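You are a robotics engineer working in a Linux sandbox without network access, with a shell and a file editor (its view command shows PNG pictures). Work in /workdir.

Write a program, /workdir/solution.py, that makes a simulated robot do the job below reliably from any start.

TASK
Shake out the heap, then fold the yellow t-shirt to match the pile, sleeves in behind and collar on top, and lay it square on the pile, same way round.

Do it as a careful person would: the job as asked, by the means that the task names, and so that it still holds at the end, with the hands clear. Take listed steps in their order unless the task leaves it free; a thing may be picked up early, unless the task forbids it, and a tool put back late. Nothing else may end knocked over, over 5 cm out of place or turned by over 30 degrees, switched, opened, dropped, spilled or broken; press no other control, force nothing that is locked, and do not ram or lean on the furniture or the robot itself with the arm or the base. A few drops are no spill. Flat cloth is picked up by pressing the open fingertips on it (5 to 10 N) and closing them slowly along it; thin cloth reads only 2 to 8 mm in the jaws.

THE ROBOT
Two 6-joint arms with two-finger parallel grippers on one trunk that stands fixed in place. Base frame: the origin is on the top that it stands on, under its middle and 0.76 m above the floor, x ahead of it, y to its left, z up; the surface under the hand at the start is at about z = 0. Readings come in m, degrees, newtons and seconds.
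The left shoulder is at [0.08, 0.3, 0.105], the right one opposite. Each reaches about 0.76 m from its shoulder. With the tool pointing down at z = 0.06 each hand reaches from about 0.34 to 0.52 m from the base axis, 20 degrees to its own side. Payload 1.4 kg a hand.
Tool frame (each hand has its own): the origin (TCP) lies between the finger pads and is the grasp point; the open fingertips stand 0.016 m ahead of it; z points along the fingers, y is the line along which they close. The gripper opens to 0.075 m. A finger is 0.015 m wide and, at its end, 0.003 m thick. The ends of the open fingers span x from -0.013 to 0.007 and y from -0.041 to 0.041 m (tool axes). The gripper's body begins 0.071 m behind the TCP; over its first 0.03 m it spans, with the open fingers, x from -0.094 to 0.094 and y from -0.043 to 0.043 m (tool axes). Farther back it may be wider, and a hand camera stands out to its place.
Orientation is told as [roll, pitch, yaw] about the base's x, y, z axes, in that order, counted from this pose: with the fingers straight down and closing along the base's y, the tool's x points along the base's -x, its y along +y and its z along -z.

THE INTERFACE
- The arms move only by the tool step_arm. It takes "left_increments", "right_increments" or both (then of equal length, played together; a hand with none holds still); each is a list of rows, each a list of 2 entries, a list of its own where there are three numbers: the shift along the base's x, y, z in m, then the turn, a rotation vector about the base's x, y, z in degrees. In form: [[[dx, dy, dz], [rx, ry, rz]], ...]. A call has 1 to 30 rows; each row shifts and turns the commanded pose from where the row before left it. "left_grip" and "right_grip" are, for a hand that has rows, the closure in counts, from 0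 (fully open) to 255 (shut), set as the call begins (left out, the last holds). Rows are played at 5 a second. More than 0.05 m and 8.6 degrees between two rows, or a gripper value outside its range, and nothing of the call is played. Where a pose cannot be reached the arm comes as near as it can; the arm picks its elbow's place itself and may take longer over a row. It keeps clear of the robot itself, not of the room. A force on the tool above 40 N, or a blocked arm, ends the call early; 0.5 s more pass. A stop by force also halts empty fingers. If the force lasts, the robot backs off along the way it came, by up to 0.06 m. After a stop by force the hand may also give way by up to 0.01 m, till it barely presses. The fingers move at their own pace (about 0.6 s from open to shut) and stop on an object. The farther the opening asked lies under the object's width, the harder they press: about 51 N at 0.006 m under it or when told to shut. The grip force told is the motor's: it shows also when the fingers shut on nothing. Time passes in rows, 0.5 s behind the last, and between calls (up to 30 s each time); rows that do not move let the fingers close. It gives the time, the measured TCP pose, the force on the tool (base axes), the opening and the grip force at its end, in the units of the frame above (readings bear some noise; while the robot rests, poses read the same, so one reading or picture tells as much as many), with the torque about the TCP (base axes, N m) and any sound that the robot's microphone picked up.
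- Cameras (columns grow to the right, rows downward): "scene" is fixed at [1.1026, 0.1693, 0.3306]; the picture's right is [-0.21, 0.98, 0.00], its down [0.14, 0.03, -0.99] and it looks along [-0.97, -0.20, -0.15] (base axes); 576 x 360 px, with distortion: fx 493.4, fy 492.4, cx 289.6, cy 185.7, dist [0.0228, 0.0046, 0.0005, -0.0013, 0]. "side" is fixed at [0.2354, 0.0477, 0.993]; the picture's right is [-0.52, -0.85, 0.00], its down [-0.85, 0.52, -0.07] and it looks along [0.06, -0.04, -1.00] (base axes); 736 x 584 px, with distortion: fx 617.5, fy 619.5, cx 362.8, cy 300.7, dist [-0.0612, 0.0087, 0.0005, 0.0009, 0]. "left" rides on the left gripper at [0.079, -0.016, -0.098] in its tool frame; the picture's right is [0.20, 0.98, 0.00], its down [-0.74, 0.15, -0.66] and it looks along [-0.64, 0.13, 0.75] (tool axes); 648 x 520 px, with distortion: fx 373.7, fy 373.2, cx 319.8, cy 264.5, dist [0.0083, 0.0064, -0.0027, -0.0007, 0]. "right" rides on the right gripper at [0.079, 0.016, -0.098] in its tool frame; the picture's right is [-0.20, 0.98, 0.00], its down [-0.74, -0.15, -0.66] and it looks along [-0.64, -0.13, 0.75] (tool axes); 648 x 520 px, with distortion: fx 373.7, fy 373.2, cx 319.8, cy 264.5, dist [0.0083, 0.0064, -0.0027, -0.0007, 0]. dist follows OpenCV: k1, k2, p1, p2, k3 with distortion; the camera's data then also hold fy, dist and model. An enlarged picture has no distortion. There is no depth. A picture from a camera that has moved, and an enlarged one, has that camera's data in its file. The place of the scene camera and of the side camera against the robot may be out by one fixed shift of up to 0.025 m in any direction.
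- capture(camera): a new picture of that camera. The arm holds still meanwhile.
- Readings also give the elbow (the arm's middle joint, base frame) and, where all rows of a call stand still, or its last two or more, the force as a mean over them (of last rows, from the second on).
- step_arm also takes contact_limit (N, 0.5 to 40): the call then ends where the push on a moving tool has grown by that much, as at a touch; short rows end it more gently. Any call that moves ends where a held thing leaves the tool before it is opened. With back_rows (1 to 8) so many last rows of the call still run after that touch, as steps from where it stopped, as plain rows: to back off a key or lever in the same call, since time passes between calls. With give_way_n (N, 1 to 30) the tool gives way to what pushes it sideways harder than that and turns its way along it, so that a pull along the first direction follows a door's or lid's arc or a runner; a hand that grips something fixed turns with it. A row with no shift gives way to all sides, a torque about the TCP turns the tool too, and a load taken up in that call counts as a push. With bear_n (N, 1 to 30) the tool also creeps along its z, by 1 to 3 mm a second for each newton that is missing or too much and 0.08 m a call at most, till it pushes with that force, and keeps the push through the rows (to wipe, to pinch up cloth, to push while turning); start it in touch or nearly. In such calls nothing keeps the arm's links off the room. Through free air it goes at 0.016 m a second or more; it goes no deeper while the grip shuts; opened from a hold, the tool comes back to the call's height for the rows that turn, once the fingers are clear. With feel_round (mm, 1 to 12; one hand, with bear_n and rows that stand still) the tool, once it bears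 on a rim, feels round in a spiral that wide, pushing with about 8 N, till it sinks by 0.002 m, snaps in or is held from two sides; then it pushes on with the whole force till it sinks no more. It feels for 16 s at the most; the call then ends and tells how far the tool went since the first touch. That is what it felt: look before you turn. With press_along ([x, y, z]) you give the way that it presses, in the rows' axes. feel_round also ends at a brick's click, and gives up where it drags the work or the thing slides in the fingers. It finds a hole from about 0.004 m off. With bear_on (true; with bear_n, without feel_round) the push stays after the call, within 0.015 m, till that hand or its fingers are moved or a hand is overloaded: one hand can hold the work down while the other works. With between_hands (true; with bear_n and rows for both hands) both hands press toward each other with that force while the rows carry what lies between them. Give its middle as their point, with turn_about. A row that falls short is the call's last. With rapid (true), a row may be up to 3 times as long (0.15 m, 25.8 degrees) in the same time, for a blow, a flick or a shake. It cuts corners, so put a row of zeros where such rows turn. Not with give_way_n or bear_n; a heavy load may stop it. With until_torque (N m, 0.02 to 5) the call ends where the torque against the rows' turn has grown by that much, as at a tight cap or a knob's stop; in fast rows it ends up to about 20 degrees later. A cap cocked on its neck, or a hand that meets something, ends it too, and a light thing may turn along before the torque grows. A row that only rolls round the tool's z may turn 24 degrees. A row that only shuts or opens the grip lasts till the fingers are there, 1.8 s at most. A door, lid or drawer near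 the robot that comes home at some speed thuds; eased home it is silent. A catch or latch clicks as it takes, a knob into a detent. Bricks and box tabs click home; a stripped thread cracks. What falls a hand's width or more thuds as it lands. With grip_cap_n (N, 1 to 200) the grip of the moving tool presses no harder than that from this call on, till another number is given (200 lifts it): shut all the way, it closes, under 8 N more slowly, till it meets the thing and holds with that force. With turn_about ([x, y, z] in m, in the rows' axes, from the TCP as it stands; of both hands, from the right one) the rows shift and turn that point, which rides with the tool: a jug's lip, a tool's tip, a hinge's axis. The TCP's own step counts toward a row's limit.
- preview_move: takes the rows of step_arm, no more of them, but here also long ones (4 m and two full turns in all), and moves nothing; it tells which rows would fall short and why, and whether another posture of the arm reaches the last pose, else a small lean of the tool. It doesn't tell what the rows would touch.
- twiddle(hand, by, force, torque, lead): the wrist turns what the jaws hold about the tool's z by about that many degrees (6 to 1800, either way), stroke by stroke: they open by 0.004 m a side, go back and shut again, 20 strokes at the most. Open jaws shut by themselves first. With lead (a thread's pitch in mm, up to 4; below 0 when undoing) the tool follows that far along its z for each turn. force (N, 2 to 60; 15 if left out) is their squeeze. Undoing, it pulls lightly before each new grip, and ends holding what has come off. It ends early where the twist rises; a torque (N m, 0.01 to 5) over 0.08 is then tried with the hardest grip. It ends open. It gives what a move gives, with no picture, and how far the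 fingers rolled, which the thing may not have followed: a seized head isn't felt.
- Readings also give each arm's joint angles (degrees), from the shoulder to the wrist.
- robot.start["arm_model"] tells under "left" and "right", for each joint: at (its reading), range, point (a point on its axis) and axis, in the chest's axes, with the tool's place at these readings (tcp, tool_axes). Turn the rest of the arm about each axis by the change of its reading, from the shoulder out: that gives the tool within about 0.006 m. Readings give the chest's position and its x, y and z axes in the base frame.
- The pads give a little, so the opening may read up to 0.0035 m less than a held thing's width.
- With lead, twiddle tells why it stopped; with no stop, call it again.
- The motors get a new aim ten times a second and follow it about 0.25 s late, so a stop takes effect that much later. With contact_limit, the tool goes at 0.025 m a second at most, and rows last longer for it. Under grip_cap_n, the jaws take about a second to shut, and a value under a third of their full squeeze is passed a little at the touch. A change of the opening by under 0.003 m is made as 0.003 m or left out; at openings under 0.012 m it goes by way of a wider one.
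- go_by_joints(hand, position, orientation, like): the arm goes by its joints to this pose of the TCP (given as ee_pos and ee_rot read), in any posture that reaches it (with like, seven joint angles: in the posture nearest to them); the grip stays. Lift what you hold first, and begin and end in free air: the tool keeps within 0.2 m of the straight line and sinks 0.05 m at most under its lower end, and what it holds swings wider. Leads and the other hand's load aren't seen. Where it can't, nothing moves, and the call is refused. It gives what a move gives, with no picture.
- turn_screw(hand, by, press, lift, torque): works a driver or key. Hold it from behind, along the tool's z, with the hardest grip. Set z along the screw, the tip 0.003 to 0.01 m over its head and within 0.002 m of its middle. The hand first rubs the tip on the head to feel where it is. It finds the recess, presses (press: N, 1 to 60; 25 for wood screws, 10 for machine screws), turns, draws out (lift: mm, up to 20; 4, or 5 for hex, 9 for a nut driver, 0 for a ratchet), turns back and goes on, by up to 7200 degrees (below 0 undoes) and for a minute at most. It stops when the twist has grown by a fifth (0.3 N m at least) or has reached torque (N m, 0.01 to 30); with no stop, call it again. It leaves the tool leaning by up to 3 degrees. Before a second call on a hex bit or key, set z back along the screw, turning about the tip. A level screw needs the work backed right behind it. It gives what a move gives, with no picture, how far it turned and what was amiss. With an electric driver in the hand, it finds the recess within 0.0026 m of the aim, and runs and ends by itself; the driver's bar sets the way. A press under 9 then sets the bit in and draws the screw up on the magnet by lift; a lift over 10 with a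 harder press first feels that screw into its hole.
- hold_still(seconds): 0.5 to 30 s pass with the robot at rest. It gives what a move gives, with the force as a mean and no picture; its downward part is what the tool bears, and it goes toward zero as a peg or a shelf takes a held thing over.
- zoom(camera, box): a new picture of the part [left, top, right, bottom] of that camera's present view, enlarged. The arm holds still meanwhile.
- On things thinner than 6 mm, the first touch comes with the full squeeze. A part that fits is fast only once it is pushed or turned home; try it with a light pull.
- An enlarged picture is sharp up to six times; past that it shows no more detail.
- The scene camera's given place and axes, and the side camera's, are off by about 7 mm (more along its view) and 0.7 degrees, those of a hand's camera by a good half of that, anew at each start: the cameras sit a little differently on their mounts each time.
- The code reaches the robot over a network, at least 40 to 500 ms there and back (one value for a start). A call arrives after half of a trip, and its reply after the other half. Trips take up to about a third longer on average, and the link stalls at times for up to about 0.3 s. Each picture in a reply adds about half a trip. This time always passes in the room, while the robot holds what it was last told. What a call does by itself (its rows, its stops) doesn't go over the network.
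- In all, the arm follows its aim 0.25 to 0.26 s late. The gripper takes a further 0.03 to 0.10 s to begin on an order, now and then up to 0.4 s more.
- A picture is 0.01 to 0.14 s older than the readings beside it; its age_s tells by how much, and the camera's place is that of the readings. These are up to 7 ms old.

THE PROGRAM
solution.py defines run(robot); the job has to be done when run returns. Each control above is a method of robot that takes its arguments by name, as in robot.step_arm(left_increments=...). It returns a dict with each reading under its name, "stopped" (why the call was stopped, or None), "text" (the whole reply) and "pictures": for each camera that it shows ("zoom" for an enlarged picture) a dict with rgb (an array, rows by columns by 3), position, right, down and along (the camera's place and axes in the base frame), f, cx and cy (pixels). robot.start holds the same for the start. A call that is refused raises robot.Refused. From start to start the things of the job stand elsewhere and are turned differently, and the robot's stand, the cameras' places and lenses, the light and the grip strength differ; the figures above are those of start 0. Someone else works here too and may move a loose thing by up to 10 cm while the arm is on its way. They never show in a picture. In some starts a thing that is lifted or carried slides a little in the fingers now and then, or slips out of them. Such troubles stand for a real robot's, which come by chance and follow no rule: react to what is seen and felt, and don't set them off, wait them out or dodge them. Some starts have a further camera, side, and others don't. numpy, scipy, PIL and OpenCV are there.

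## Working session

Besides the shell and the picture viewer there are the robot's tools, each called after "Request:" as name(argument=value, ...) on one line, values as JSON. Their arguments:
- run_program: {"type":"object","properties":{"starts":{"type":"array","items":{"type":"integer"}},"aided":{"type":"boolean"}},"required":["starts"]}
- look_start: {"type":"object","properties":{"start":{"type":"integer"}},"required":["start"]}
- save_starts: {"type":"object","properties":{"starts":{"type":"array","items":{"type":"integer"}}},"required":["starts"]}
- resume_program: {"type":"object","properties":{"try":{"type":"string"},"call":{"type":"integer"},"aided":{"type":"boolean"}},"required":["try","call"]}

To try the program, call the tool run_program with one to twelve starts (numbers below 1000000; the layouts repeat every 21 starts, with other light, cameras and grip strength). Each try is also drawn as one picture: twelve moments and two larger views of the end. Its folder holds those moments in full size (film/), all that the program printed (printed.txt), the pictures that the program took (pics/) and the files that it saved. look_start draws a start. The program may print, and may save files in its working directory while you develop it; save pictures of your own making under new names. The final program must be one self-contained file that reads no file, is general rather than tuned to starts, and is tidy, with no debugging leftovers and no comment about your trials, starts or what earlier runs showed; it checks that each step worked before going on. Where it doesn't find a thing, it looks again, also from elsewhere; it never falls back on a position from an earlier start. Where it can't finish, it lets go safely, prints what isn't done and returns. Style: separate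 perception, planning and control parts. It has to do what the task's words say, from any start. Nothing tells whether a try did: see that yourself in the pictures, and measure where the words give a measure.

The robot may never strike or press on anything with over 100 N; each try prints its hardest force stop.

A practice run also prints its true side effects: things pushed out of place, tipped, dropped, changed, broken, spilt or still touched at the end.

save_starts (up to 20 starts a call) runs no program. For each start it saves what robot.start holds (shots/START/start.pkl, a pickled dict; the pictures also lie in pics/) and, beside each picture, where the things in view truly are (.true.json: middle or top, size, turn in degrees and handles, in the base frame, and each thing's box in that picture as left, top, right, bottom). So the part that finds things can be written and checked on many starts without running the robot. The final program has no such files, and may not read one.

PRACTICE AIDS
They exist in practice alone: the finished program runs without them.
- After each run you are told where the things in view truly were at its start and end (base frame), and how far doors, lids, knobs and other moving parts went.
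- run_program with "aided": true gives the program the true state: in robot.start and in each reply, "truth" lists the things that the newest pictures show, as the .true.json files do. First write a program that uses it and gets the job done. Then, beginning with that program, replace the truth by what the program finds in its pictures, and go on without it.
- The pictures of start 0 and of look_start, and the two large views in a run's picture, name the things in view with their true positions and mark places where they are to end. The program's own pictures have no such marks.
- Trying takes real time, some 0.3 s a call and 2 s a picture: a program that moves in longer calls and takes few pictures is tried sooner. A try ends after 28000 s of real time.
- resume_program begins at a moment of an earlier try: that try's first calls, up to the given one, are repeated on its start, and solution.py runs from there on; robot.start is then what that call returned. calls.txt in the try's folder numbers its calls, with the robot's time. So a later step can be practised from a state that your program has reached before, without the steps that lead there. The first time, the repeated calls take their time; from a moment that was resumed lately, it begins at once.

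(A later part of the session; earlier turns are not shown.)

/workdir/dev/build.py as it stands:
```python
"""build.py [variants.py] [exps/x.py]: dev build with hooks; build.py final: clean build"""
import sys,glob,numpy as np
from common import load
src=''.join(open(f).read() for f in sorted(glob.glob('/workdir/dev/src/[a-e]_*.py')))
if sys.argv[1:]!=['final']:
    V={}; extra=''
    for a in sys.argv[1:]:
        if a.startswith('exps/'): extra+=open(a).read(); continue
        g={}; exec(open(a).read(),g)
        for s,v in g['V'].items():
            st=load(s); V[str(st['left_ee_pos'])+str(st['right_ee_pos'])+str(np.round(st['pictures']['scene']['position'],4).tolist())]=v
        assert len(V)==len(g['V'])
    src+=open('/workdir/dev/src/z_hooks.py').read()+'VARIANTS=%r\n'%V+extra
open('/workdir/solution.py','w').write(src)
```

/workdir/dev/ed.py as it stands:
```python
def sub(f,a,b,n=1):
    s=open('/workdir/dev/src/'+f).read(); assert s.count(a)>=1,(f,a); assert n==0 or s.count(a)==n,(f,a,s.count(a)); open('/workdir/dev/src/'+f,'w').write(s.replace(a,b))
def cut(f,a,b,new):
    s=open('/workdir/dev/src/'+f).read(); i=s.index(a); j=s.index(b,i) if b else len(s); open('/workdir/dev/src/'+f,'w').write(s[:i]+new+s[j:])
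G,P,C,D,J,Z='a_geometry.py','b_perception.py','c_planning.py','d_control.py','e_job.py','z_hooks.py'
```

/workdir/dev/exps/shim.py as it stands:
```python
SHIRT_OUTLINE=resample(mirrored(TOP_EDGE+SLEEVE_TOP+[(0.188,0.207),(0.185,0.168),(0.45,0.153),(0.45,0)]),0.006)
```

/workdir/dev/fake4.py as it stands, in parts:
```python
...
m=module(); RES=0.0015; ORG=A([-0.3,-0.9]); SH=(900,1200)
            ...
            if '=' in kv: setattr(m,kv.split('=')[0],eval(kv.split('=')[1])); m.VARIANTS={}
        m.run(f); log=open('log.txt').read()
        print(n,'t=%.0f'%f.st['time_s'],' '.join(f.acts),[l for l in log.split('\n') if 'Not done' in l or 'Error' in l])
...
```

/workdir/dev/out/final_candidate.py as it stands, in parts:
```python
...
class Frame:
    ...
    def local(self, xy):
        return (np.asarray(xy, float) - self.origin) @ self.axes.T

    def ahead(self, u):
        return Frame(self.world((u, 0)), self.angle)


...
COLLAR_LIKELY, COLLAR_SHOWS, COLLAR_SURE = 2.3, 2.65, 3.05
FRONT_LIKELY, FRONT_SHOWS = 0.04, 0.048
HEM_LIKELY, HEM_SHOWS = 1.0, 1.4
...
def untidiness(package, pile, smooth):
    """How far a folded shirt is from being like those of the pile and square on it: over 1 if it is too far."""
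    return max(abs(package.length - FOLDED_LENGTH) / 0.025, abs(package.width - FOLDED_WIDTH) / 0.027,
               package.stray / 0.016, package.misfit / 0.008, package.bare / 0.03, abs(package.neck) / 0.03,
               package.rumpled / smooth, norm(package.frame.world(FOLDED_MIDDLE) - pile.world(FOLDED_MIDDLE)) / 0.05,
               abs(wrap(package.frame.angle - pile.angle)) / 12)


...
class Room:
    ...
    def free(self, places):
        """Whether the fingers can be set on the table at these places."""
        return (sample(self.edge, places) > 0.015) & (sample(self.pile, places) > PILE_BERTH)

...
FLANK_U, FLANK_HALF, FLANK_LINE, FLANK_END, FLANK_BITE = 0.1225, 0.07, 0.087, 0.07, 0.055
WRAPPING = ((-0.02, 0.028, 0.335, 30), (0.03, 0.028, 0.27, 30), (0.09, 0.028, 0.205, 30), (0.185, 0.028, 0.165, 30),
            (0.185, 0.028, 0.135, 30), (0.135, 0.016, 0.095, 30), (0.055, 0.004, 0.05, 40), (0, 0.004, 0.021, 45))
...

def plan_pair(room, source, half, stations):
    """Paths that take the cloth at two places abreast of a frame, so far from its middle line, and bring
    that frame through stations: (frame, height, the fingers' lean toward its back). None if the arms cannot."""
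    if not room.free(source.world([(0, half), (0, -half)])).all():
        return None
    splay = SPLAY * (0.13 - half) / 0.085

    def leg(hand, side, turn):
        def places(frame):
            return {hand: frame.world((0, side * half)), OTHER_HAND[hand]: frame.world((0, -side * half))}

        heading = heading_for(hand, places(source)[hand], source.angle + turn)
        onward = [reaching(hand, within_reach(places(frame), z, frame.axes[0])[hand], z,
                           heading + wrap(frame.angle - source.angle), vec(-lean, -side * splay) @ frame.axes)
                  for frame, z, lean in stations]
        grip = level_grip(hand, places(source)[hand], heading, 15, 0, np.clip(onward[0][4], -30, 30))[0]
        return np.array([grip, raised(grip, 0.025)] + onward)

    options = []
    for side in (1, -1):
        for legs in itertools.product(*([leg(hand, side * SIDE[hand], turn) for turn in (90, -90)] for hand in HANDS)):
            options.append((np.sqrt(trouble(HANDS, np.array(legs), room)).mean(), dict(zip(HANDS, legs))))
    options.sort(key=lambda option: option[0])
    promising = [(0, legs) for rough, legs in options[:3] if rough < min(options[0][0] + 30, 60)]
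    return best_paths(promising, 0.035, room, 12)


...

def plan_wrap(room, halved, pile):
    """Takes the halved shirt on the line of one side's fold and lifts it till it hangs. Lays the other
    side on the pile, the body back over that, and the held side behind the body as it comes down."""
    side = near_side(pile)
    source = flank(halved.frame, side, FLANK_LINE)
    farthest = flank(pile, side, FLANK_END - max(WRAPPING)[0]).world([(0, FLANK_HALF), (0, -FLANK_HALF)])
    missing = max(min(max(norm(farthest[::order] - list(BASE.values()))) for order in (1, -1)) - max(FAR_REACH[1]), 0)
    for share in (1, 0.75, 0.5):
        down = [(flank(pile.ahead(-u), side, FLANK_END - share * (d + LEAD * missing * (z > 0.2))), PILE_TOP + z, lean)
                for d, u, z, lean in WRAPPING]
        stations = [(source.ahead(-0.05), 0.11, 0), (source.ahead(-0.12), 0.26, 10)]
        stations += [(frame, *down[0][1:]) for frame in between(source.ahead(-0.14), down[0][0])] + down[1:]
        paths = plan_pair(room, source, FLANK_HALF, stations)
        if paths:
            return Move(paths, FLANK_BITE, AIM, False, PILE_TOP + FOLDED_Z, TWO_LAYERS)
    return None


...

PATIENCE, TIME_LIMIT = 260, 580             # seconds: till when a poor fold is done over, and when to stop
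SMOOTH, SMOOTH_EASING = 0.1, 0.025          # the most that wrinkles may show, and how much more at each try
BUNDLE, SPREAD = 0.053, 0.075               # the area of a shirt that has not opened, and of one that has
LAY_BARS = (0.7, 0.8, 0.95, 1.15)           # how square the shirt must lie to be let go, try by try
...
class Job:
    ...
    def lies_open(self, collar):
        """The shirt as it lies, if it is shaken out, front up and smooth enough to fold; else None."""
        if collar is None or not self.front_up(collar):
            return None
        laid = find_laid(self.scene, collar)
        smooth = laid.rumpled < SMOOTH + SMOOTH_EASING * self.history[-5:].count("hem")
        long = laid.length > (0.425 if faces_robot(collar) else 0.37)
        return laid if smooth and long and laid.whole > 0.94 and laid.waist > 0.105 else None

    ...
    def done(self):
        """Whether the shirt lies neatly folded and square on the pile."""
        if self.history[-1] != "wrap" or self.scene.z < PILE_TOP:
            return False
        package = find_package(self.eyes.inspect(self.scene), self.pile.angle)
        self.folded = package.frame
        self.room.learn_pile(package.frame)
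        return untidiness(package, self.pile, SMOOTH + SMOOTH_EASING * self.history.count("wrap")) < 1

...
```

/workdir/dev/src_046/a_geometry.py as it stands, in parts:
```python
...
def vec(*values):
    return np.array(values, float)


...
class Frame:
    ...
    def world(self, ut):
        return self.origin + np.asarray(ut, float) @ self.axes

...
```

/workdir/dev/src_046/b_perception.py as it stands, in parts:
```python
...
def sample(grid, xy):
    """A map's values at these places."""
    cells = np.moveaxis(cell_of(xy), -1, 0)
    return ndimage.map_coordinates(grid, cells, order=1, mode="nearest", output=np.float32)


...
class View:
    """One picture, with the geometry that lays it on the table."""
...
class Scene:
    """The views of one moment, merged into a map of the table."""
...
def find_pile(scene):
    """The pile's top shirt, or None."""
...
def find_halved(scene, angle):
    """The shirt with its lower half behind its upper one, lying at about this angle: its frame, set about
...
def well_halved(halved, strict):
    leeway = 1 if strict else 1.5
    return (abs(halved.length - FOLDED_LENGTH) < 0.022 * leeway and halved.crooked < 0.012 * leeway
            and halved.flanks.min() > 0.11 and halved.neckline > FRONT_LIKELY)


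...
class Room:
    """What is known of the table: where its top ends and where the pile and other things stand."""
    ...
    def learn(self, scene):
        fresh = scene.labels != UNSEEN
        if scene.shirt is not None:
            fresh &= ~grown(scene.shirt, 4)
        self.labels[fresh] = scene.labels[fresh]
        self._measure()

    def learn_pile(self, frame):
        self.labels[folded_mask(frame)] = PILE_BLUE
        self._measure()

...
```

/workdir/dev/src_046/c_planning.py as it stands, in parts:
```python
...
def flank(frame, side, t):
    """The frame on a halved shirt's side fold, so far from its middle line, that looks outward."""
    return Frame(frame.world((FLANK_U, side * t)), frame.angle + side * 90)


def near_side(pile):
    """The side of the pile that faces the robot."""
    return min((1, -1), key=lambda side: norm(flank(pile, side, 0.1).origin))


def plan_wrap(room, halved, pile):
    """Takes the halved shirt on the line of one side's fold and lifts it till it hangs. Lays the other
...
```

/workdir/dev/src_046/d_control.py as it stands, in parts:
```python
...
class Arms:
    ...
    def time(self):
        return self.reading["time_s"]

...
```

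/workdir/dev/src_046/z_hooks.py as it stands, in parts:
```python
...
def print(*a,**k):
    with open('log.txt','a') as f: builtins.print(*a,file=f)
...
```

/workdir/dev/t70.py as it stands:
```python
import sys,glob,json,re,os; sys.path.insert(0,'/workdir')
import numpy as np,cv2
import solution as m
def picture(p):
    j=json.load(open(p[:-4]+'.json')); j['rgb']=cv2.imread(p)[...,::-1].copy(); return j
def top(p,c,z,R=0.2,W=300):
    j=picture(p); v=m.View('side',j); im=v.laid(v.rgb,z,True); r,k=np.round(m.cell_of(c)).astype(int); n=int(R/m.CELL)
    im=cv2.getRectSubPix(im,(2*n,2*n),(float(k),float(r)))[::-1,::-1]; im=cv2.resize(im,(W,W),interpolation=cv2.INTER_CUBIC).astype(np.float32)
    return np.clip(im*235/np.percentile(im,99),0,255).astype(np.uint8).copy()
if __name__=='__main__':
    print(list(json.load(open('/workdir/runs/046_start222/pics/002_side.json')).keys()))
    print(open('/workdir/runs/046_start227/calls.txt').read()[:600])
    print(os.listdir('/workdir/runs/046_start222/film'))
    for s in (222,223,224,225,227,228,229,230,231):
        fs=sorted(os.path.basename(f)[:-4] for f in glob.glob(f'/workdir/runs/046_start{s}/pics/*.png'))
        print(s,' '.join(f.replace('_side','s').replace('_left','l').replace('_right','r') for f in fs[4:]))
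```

View /workdir/dev/out/m.png

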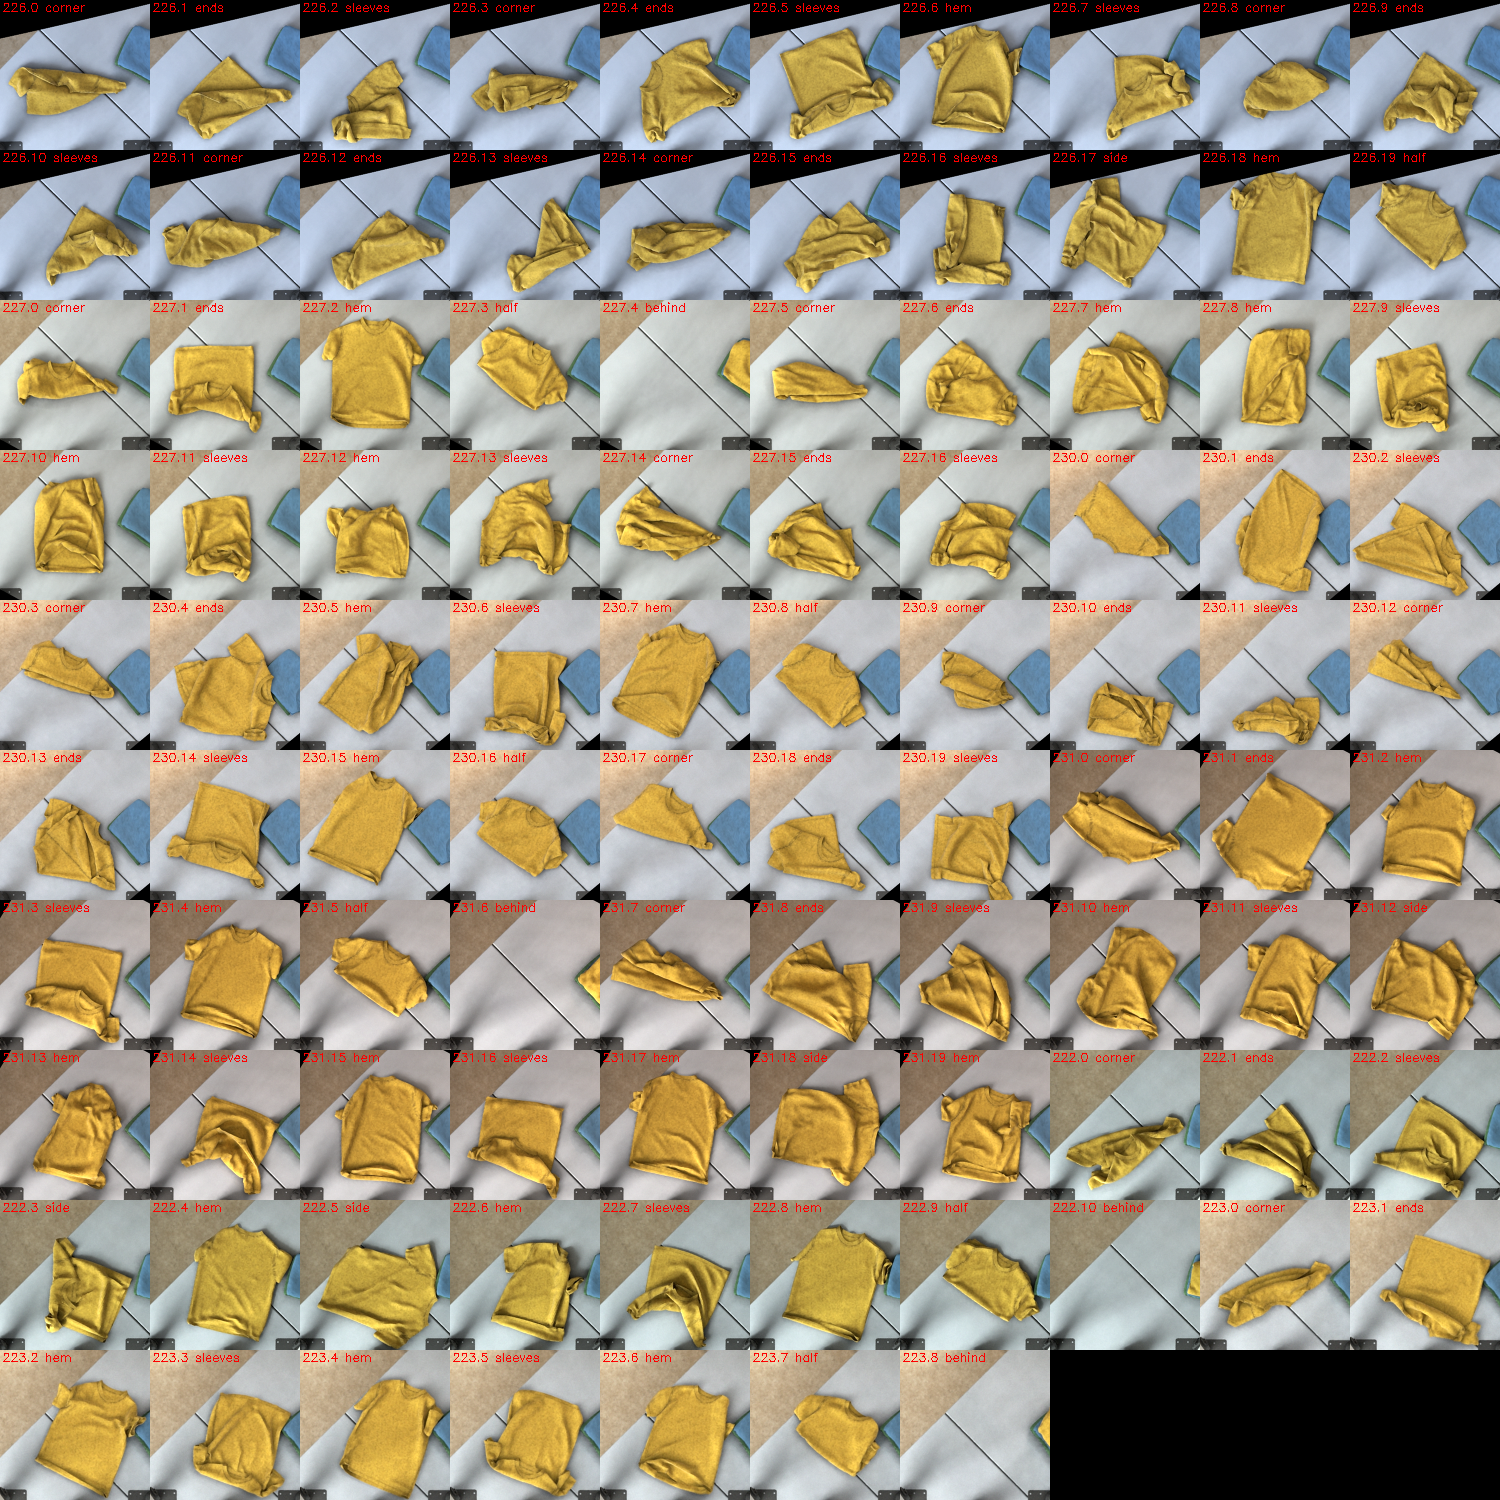

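```bash
cd /workdir/dev; cat > t73.py <<'EOF'
from t70 import *
import time
def setup(s,n):
    d=f'/workdir/runs/046_start{s}/pics/'; room=m.Room()
    room.learn(m.Scene([m.View(c,picture(d+f'{k:03d}_{c}.png')) for k,c in ((2,'side'),)],m.vec(0.3,0)))
    sc=m.Scene([m.View('side',picture(d+f'{n:03d}_side.png'))],m.vec(0.35,0),m.HALVED_Z); room.learn(sc)
    return sc,room
if __name__=='__main__':
  for s,n in ((230,139),(230,260)):
    sc,room=setup(s,n); h=m.find_halved(sc,138); p=m.find_pile(sc)
    print(s,n,'halved',h.frame.origin.round(3),round(h.frame.angle,1),np.round(h.length,3),h.flanks.round(3),round(h.crooked,4),round(h.neckline,3),m.well_halved(h,True),m.well_halved(h,False))
    print('  pile',p.frame.world(m.FOLDED_MIDDLE).round(3),round(p.frame.angle,1),p.seen,p.misfit,p.sure); room.learn_pile(p.frame)
    side=m.near_side(p.frame); src=m.flank(h.frame,side,m.FLANK_LINE); g=src.world([(0,m.FLANK_HALF),(0,-m.FLANK_HALF)])
    print('  side',side,'grips',g.round(3).tolist(),'pile gap',m.sample(room.pile,g),'edge',m.sample(room.edge,g))
    old=m.suited
    def spy(*a,**k):
        r=old(*a,**k); print('    effort',round(r[1],1)); return r
    m.suited=spy; t=time.time(); print('  plan',m.plan_wrap(room,h,p.frame) is not None,round(time.time()-t,1)); m.suited=old
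EOF
timeout 100 python3 t73.py
```

```text
230 139 halved [ 0.446 -0.012] 154.7 0.426 [0.152 0.144] 0.0013 0.057 False False
  pile [ 0.314 -0.267] 44.4 0.890625 0.0017510698 True
  side 1 grips [[0.362, -0.069], [0.235, -0.009]] pile gap [0.06587135 0.1564877 ] edge [0.20282589 0.24798265]
    effort 0.5
  plan True 2.3
230 260 halved [0.465 0.004] 157.4 0.411 [0.153 0.153] 0.0015 0.019 False False
  pile [ 0.314 -0.267] 44.0 0.8671875 0.0017275572 True
  side 1 grips [[0.383, -0.056], [0.254, -0.002]] pile gap [0.0836109  0.14968865] edge [0.17846206 0.23119019]
    effort 0.6
  plan True 2.2
```

```bash
cd /workdir/dev; sed -i 's/((230,139),(230,260))/((230,154),(230,274))/' t73.py; timeout 100 python3 t73.py; sed -n '118,135p;226,240p' ../runs/046_start230/calls.txt | tr '\n' ';'
```

```text
230 154 halved [ 0.397 -0.078] 138.5 0.228 [0.139 0.171] 0.0027 0.084 True True
  pile [ 0.314 -0.267] 44.5 1.0 0.0016784663 True
  side 1 grips [[0.3, -0.108], [0.196, -0.016]] pile gap [0.03755685 0.17471845] edge [0.27061322 0.2793313 ]
    effort 0.7
  plan True 2.3
230 274 halved [ 0.403 -0.062] 144.4 0.229 [0.139 0.155] 0.0017 0.089 True True
  pile [ 0.314 -0.268] 44.5 1.0 0.001687844 True
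  side 1 grips [[0.31, -0.102], [0.196, -0.021]] pile gap [0.03715577 0.17106302] edge [0.26111138 0.28427166]
    effort 0.7
  plan True 1.9
118 252.8 s step_arm;119 256.1 s step_arm;120 256.9 s step_arm;121 260.2 s step_arm;122 262.3 s step_arm;123 266.0 s step_arm;124 266.1 s capture;125 271.3 s step_arm;126 271.4 s capture;127 272.5 s step_arm;128 273.9 s step_arm;129 275.4 s step_arm;130 276.9 s step_arm;131 282.2 s step_arm;132 283.8 s step_arm;133 286.3 s step_arm;134 292.0 s step_arm;135 294.1 s step_arm;226 492.5 s step_arm;227 494.5 s step_arm;228 497.5 s step_arm;229 498.4 s step_arm;230 501.7 s step_arm;231 503.8 s step_arm;232 507.4 s step_arm;233 507.6 s capture;234 512.5 s step_arm;235 512.6 s capture;236 513.7 s step_arm;237 515.1 s step_arm;238 516.6 s step_arm;239 518.6 s step_arm;240 524.1 s step_arm;
```

```bash
cd /workdir/dev; cat > e48.py <<'EOF'
from ed import *
sub(C,'''def plan_wrap(room, halved, pile):''','''def flank_grips(room, frame, side):
    """How far along a halved shirt the middle between the two grips on a side's fold is shifted, and half
    their distance: a grip that would be too near the pile or the table's edge moves toward the other one."""
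    for shift in sorted(np.linspace(-0.015, 0.015, 7), key=abs):
        half = FLANK_HALF - abs(shift)
        if room.free(flank(frame.ahead(shift), side, FLANK_LINE).world([(0, half), (0, -half)])).all():
            return shift, half
    return 0, FLANK_HALF


def plan_wrap(room, halved, pile):''')
sub(C,'''    source = flank(halved.frame, side, FLANK_LINE)
    farthest = flank(pile, side, FLANK_END - max(WRAPPING)[0]).world([(0, FLANK_HALF), (0, -FLANK_HALF)])
''','''    shift, half = flank_grips(room, halved.frame, side)
    source, pile = flank(halved.frame.ahead(shift), side, FLANK_LINE), pile.ahead(shift)
    farthest = flank(pile, side, FLANK_END - max(WRAPPING)[0]).world([(0, half), (0, -half)])
''')
sub(C,'plan_pair(room, source, FLANK_HALF, stations)','plan_pair(room, source, half, stations)')
sub(P,'FRONT_LIKELY, FRONT_SHOWS = 0.04, 0.048','FRONT_LIKELY, FRONT_SHOWS = 0.043, 0.048')
sub(J,'PATIENCE, TIME_LIMIT = 260, 580             #','PATIENCE, TIME_LIMIT = 1400, 2100           #')
sub(J,'''SMOOTH, SMOOTH_EASING = 0.1, 0.025          # the most that wrinkles may show, and how much more at each try
''','''SMOOTH_OPEN, SMOOTH_FOLDED = 0.12, 0.1      # the most that wrinkles may show on the chest
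SMOOTH_EASING = 0.025                       # and how much more at each try
''')
sub(J,'laid.rumpled < SMOOTH + ','laid.rumpled < SMOOTH_OPEN + ')
sub(J,'''        return untidiness(package, self.pile, SMOOTH + SMOOTH_EASING * self.history.count("wrap")) < 1''','''        smooth = SMOOTH_FOLDED + SMOOTH_EASING * min(self.history.count("wrap"), 2)
        return untidiness(package, self.pile, smooth) < 1''')
EOF
python3 e48.py && python3 build.py final && awk 'length>120{print FNR": "length}' ../solution.py
cat > t74.py <<'EOF'
from t73 import *
import types
old=types.ModuleType('o'); exec(open('/workdir/runs/046_start230/solution.py').read(),old.__dict__)
n=int(sys.argv[1])
sc,room=setup(230,n); h=m.find_halved(sc,138); p=m.find_pile(sc); room.learn_pile(p.frame); base=room.pile.copy()
for nearer in (0,0.004,0.012):
    room.pile=base-nearer; a=old.plan_wrap(room,h,p.frame); b=m.plan_wrap(room,h,p.frame)
    print(n,'pile nearer by',nearer,'old',a is not None,'new',b is not None,np.round(m.flank_grips(room,h.frame,m.near_side(p.frame)),3),
          a and b and 'max diff %.1e'%max(np.abs(a.paths[k]-b.paths[k]).max() for k in a.paths),
          b and [(h.frame.local(q[m.GRIP,:2]).round(3).tolist(),p.frame.local(q[m.RELEASE,:2]).round(3).tolist()) for q in b.paths.values()])
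EOF
export OMP_NUM_THREADS=1; (timeout 60 python3 t74.py 154 & timeout 60 python3 t74.py 274 & wait)
cp ../solution.py out/final_candidate.py; cat exps/shim.py >> ../solution.py; sed -i "s/log=open('log.txt').read()/log=open('log.txt').read() if os.path.exists('log.txt') else ''/" fake4.py
(timeout 90 python3 fake4.py "20" > out/f0.txt 2>&1 & timeout 90 python3 fake4.py "2" noside > out/f14.txt 2>&1 & wait); tail -n 12 out/f0.txt out/f14.txt | cut -c1-220
python3 build.py final; cmp ../solution.py out/final_candidate.py && echo same
```

```text
154 pile nearer by 0 old True new True [0.   0.07] max diff 0.0e+00 [([0.192, 0.087], [0.188, 0.07]), ([0.052, 0.087], [0.049, 0.07])]
154 pile nearer by 0.004 old False new True [0.005 0.065] None [([0.192, 0.087], [0.188, 0.07]), ([0.062, 0.087], [0.058, 0.07])]
154 pile nearer by 0.012 old False new True [0.005 0.065] None [([0.192, 0.087], [0.188, 0.07]), ([0.062, 0.087], [0.058, 0.07])]
274 pile nearer by 0 old True new True [0.   0.07] max diff 0.0e+00 [([0.192, 0.087], [0.188, 0.07]), ([0.052, 0.087], [0.048, 0.07])]
274 pile nearer by 0.004 old False new True [0.005 0.065] None [([0.192, 0.087], [0.189, 0.07]), ([0.062, 0.087], [0.058, 0.07])]
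274 pile nearer by 0.012 old False new True [0.01 0.06] None [([0.192, 0.087], [0.188, 0.07]), ([0.072, 0.087], [0.068, 0.07])]
==> out/f0.txt <==
24 s: drawn out by a corner
53 s: shaken by its ends
76 s: shaken by the hem
96 s: folded in half
130 s: laid on the pile with the sleeves behind
Done: the t-shirt lies folded on the pile
20 t=134 draw shake ([0.11, 0.04], -15) hem ([0.56, -0.1], 153) halve([0.416, -0.06], 140) (carry([-0.012, 0.014], -1)) (carry([-0.003, 0.003], -1)) carry([-0.003, 0.003], -1) []
       (1, 2, 'l row 11 [0.65 0.06 0.41] margin 0 jump 27 crowd 0')

==> out/f14.txt <==
22 s: drawn out by a corner
46 s: shaken by its ends
70 s: shaken by the hem
91 s: folded in half
126 s: laid on the pile with the sleeves behind
Done: the t-shirt lies folded on the pile
2 t=133 draw shake ([0.18, -0.04], 3) hem ([0.59, -0.04], 174) halve([0.452, -0.109], 146) carry([-0.008, 0.009], 1) []
same
```

```bash
cd /workdir; python3 - <<'EOF'
import cv2,numpy as np
ims=[]
for s in (224,225,228,229):
    im=cv2.imread(f'runs/046_start{s}/film.png'); h,w=im.shape[:2]; print(s,im.shape)
    part=im[int(h*0.52):]; part=cv2.resize(part,(800,int(part.shape[0]*800/w)),interpolation=cv2.INTER_AREA); cv2.putText(part,str(s),(5,part.shape[0]-8),0,0.8,(0,0,255),2); ims.append(part)
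H=min(i.shape[0] for i in ims); ims=[i[-H:] for i in ims]
cv2.imwrite('dev/out/m.png',np.vstack([np.hstack(ims[:2]),np.hstack(ims[2:])]))
EOF
python3 -m py_compile solution.py && echo compiles; grep -nE "open\(|pickle|truth|imwrite|log\.txt|VARIANTS|SHIRT_OUTLINE" solution.py; grep -n "PATIENCE, TIME" solution.py; tail -n 12 solution.py
```

```text
224 (1000, 1280, 3)
225 (1000, 1280, 3)
228 (1000, 1280, 3)
229 (1000, 1280, 3)
compiles
1833:    def lies_open(self, collar):
1856:            laid = self.lies_open(collar)
1687:PATIENCE, TIME_LIMIT = 1400, 2100           # seconds: till when a poor fold is done over, and when to stop
                raise Unfinished("the hands cannot get at the t-shirt")
            misses = 0 if choice is None or self.perform(*choice) else misses + 1


def run(robot):
    job = Job(robot)
    try:
        job.do()
        print("Done: the t-shirt lies folded on the pile")
    except (Unfinished, robot.Refused) as reason:
        job.arms.give_up()
        print("Not done:", reason)
```

View /workdir/dev/out/m.png

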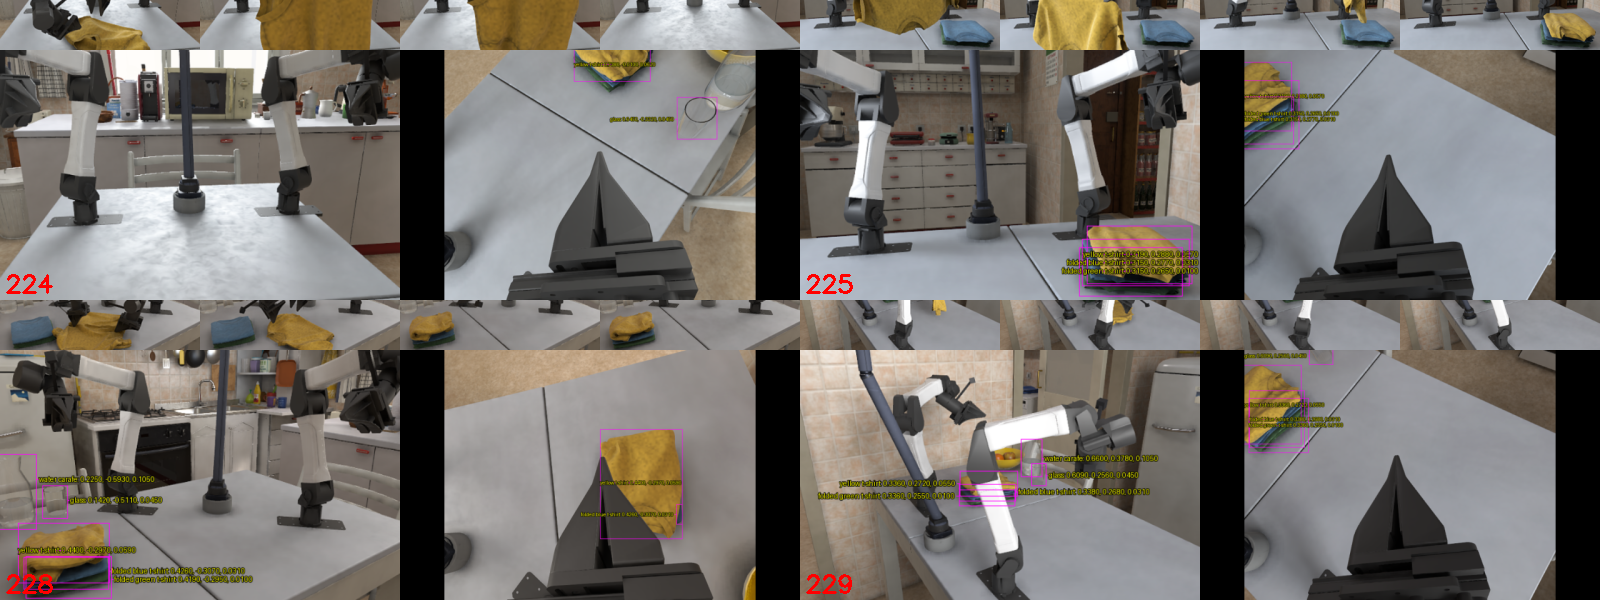

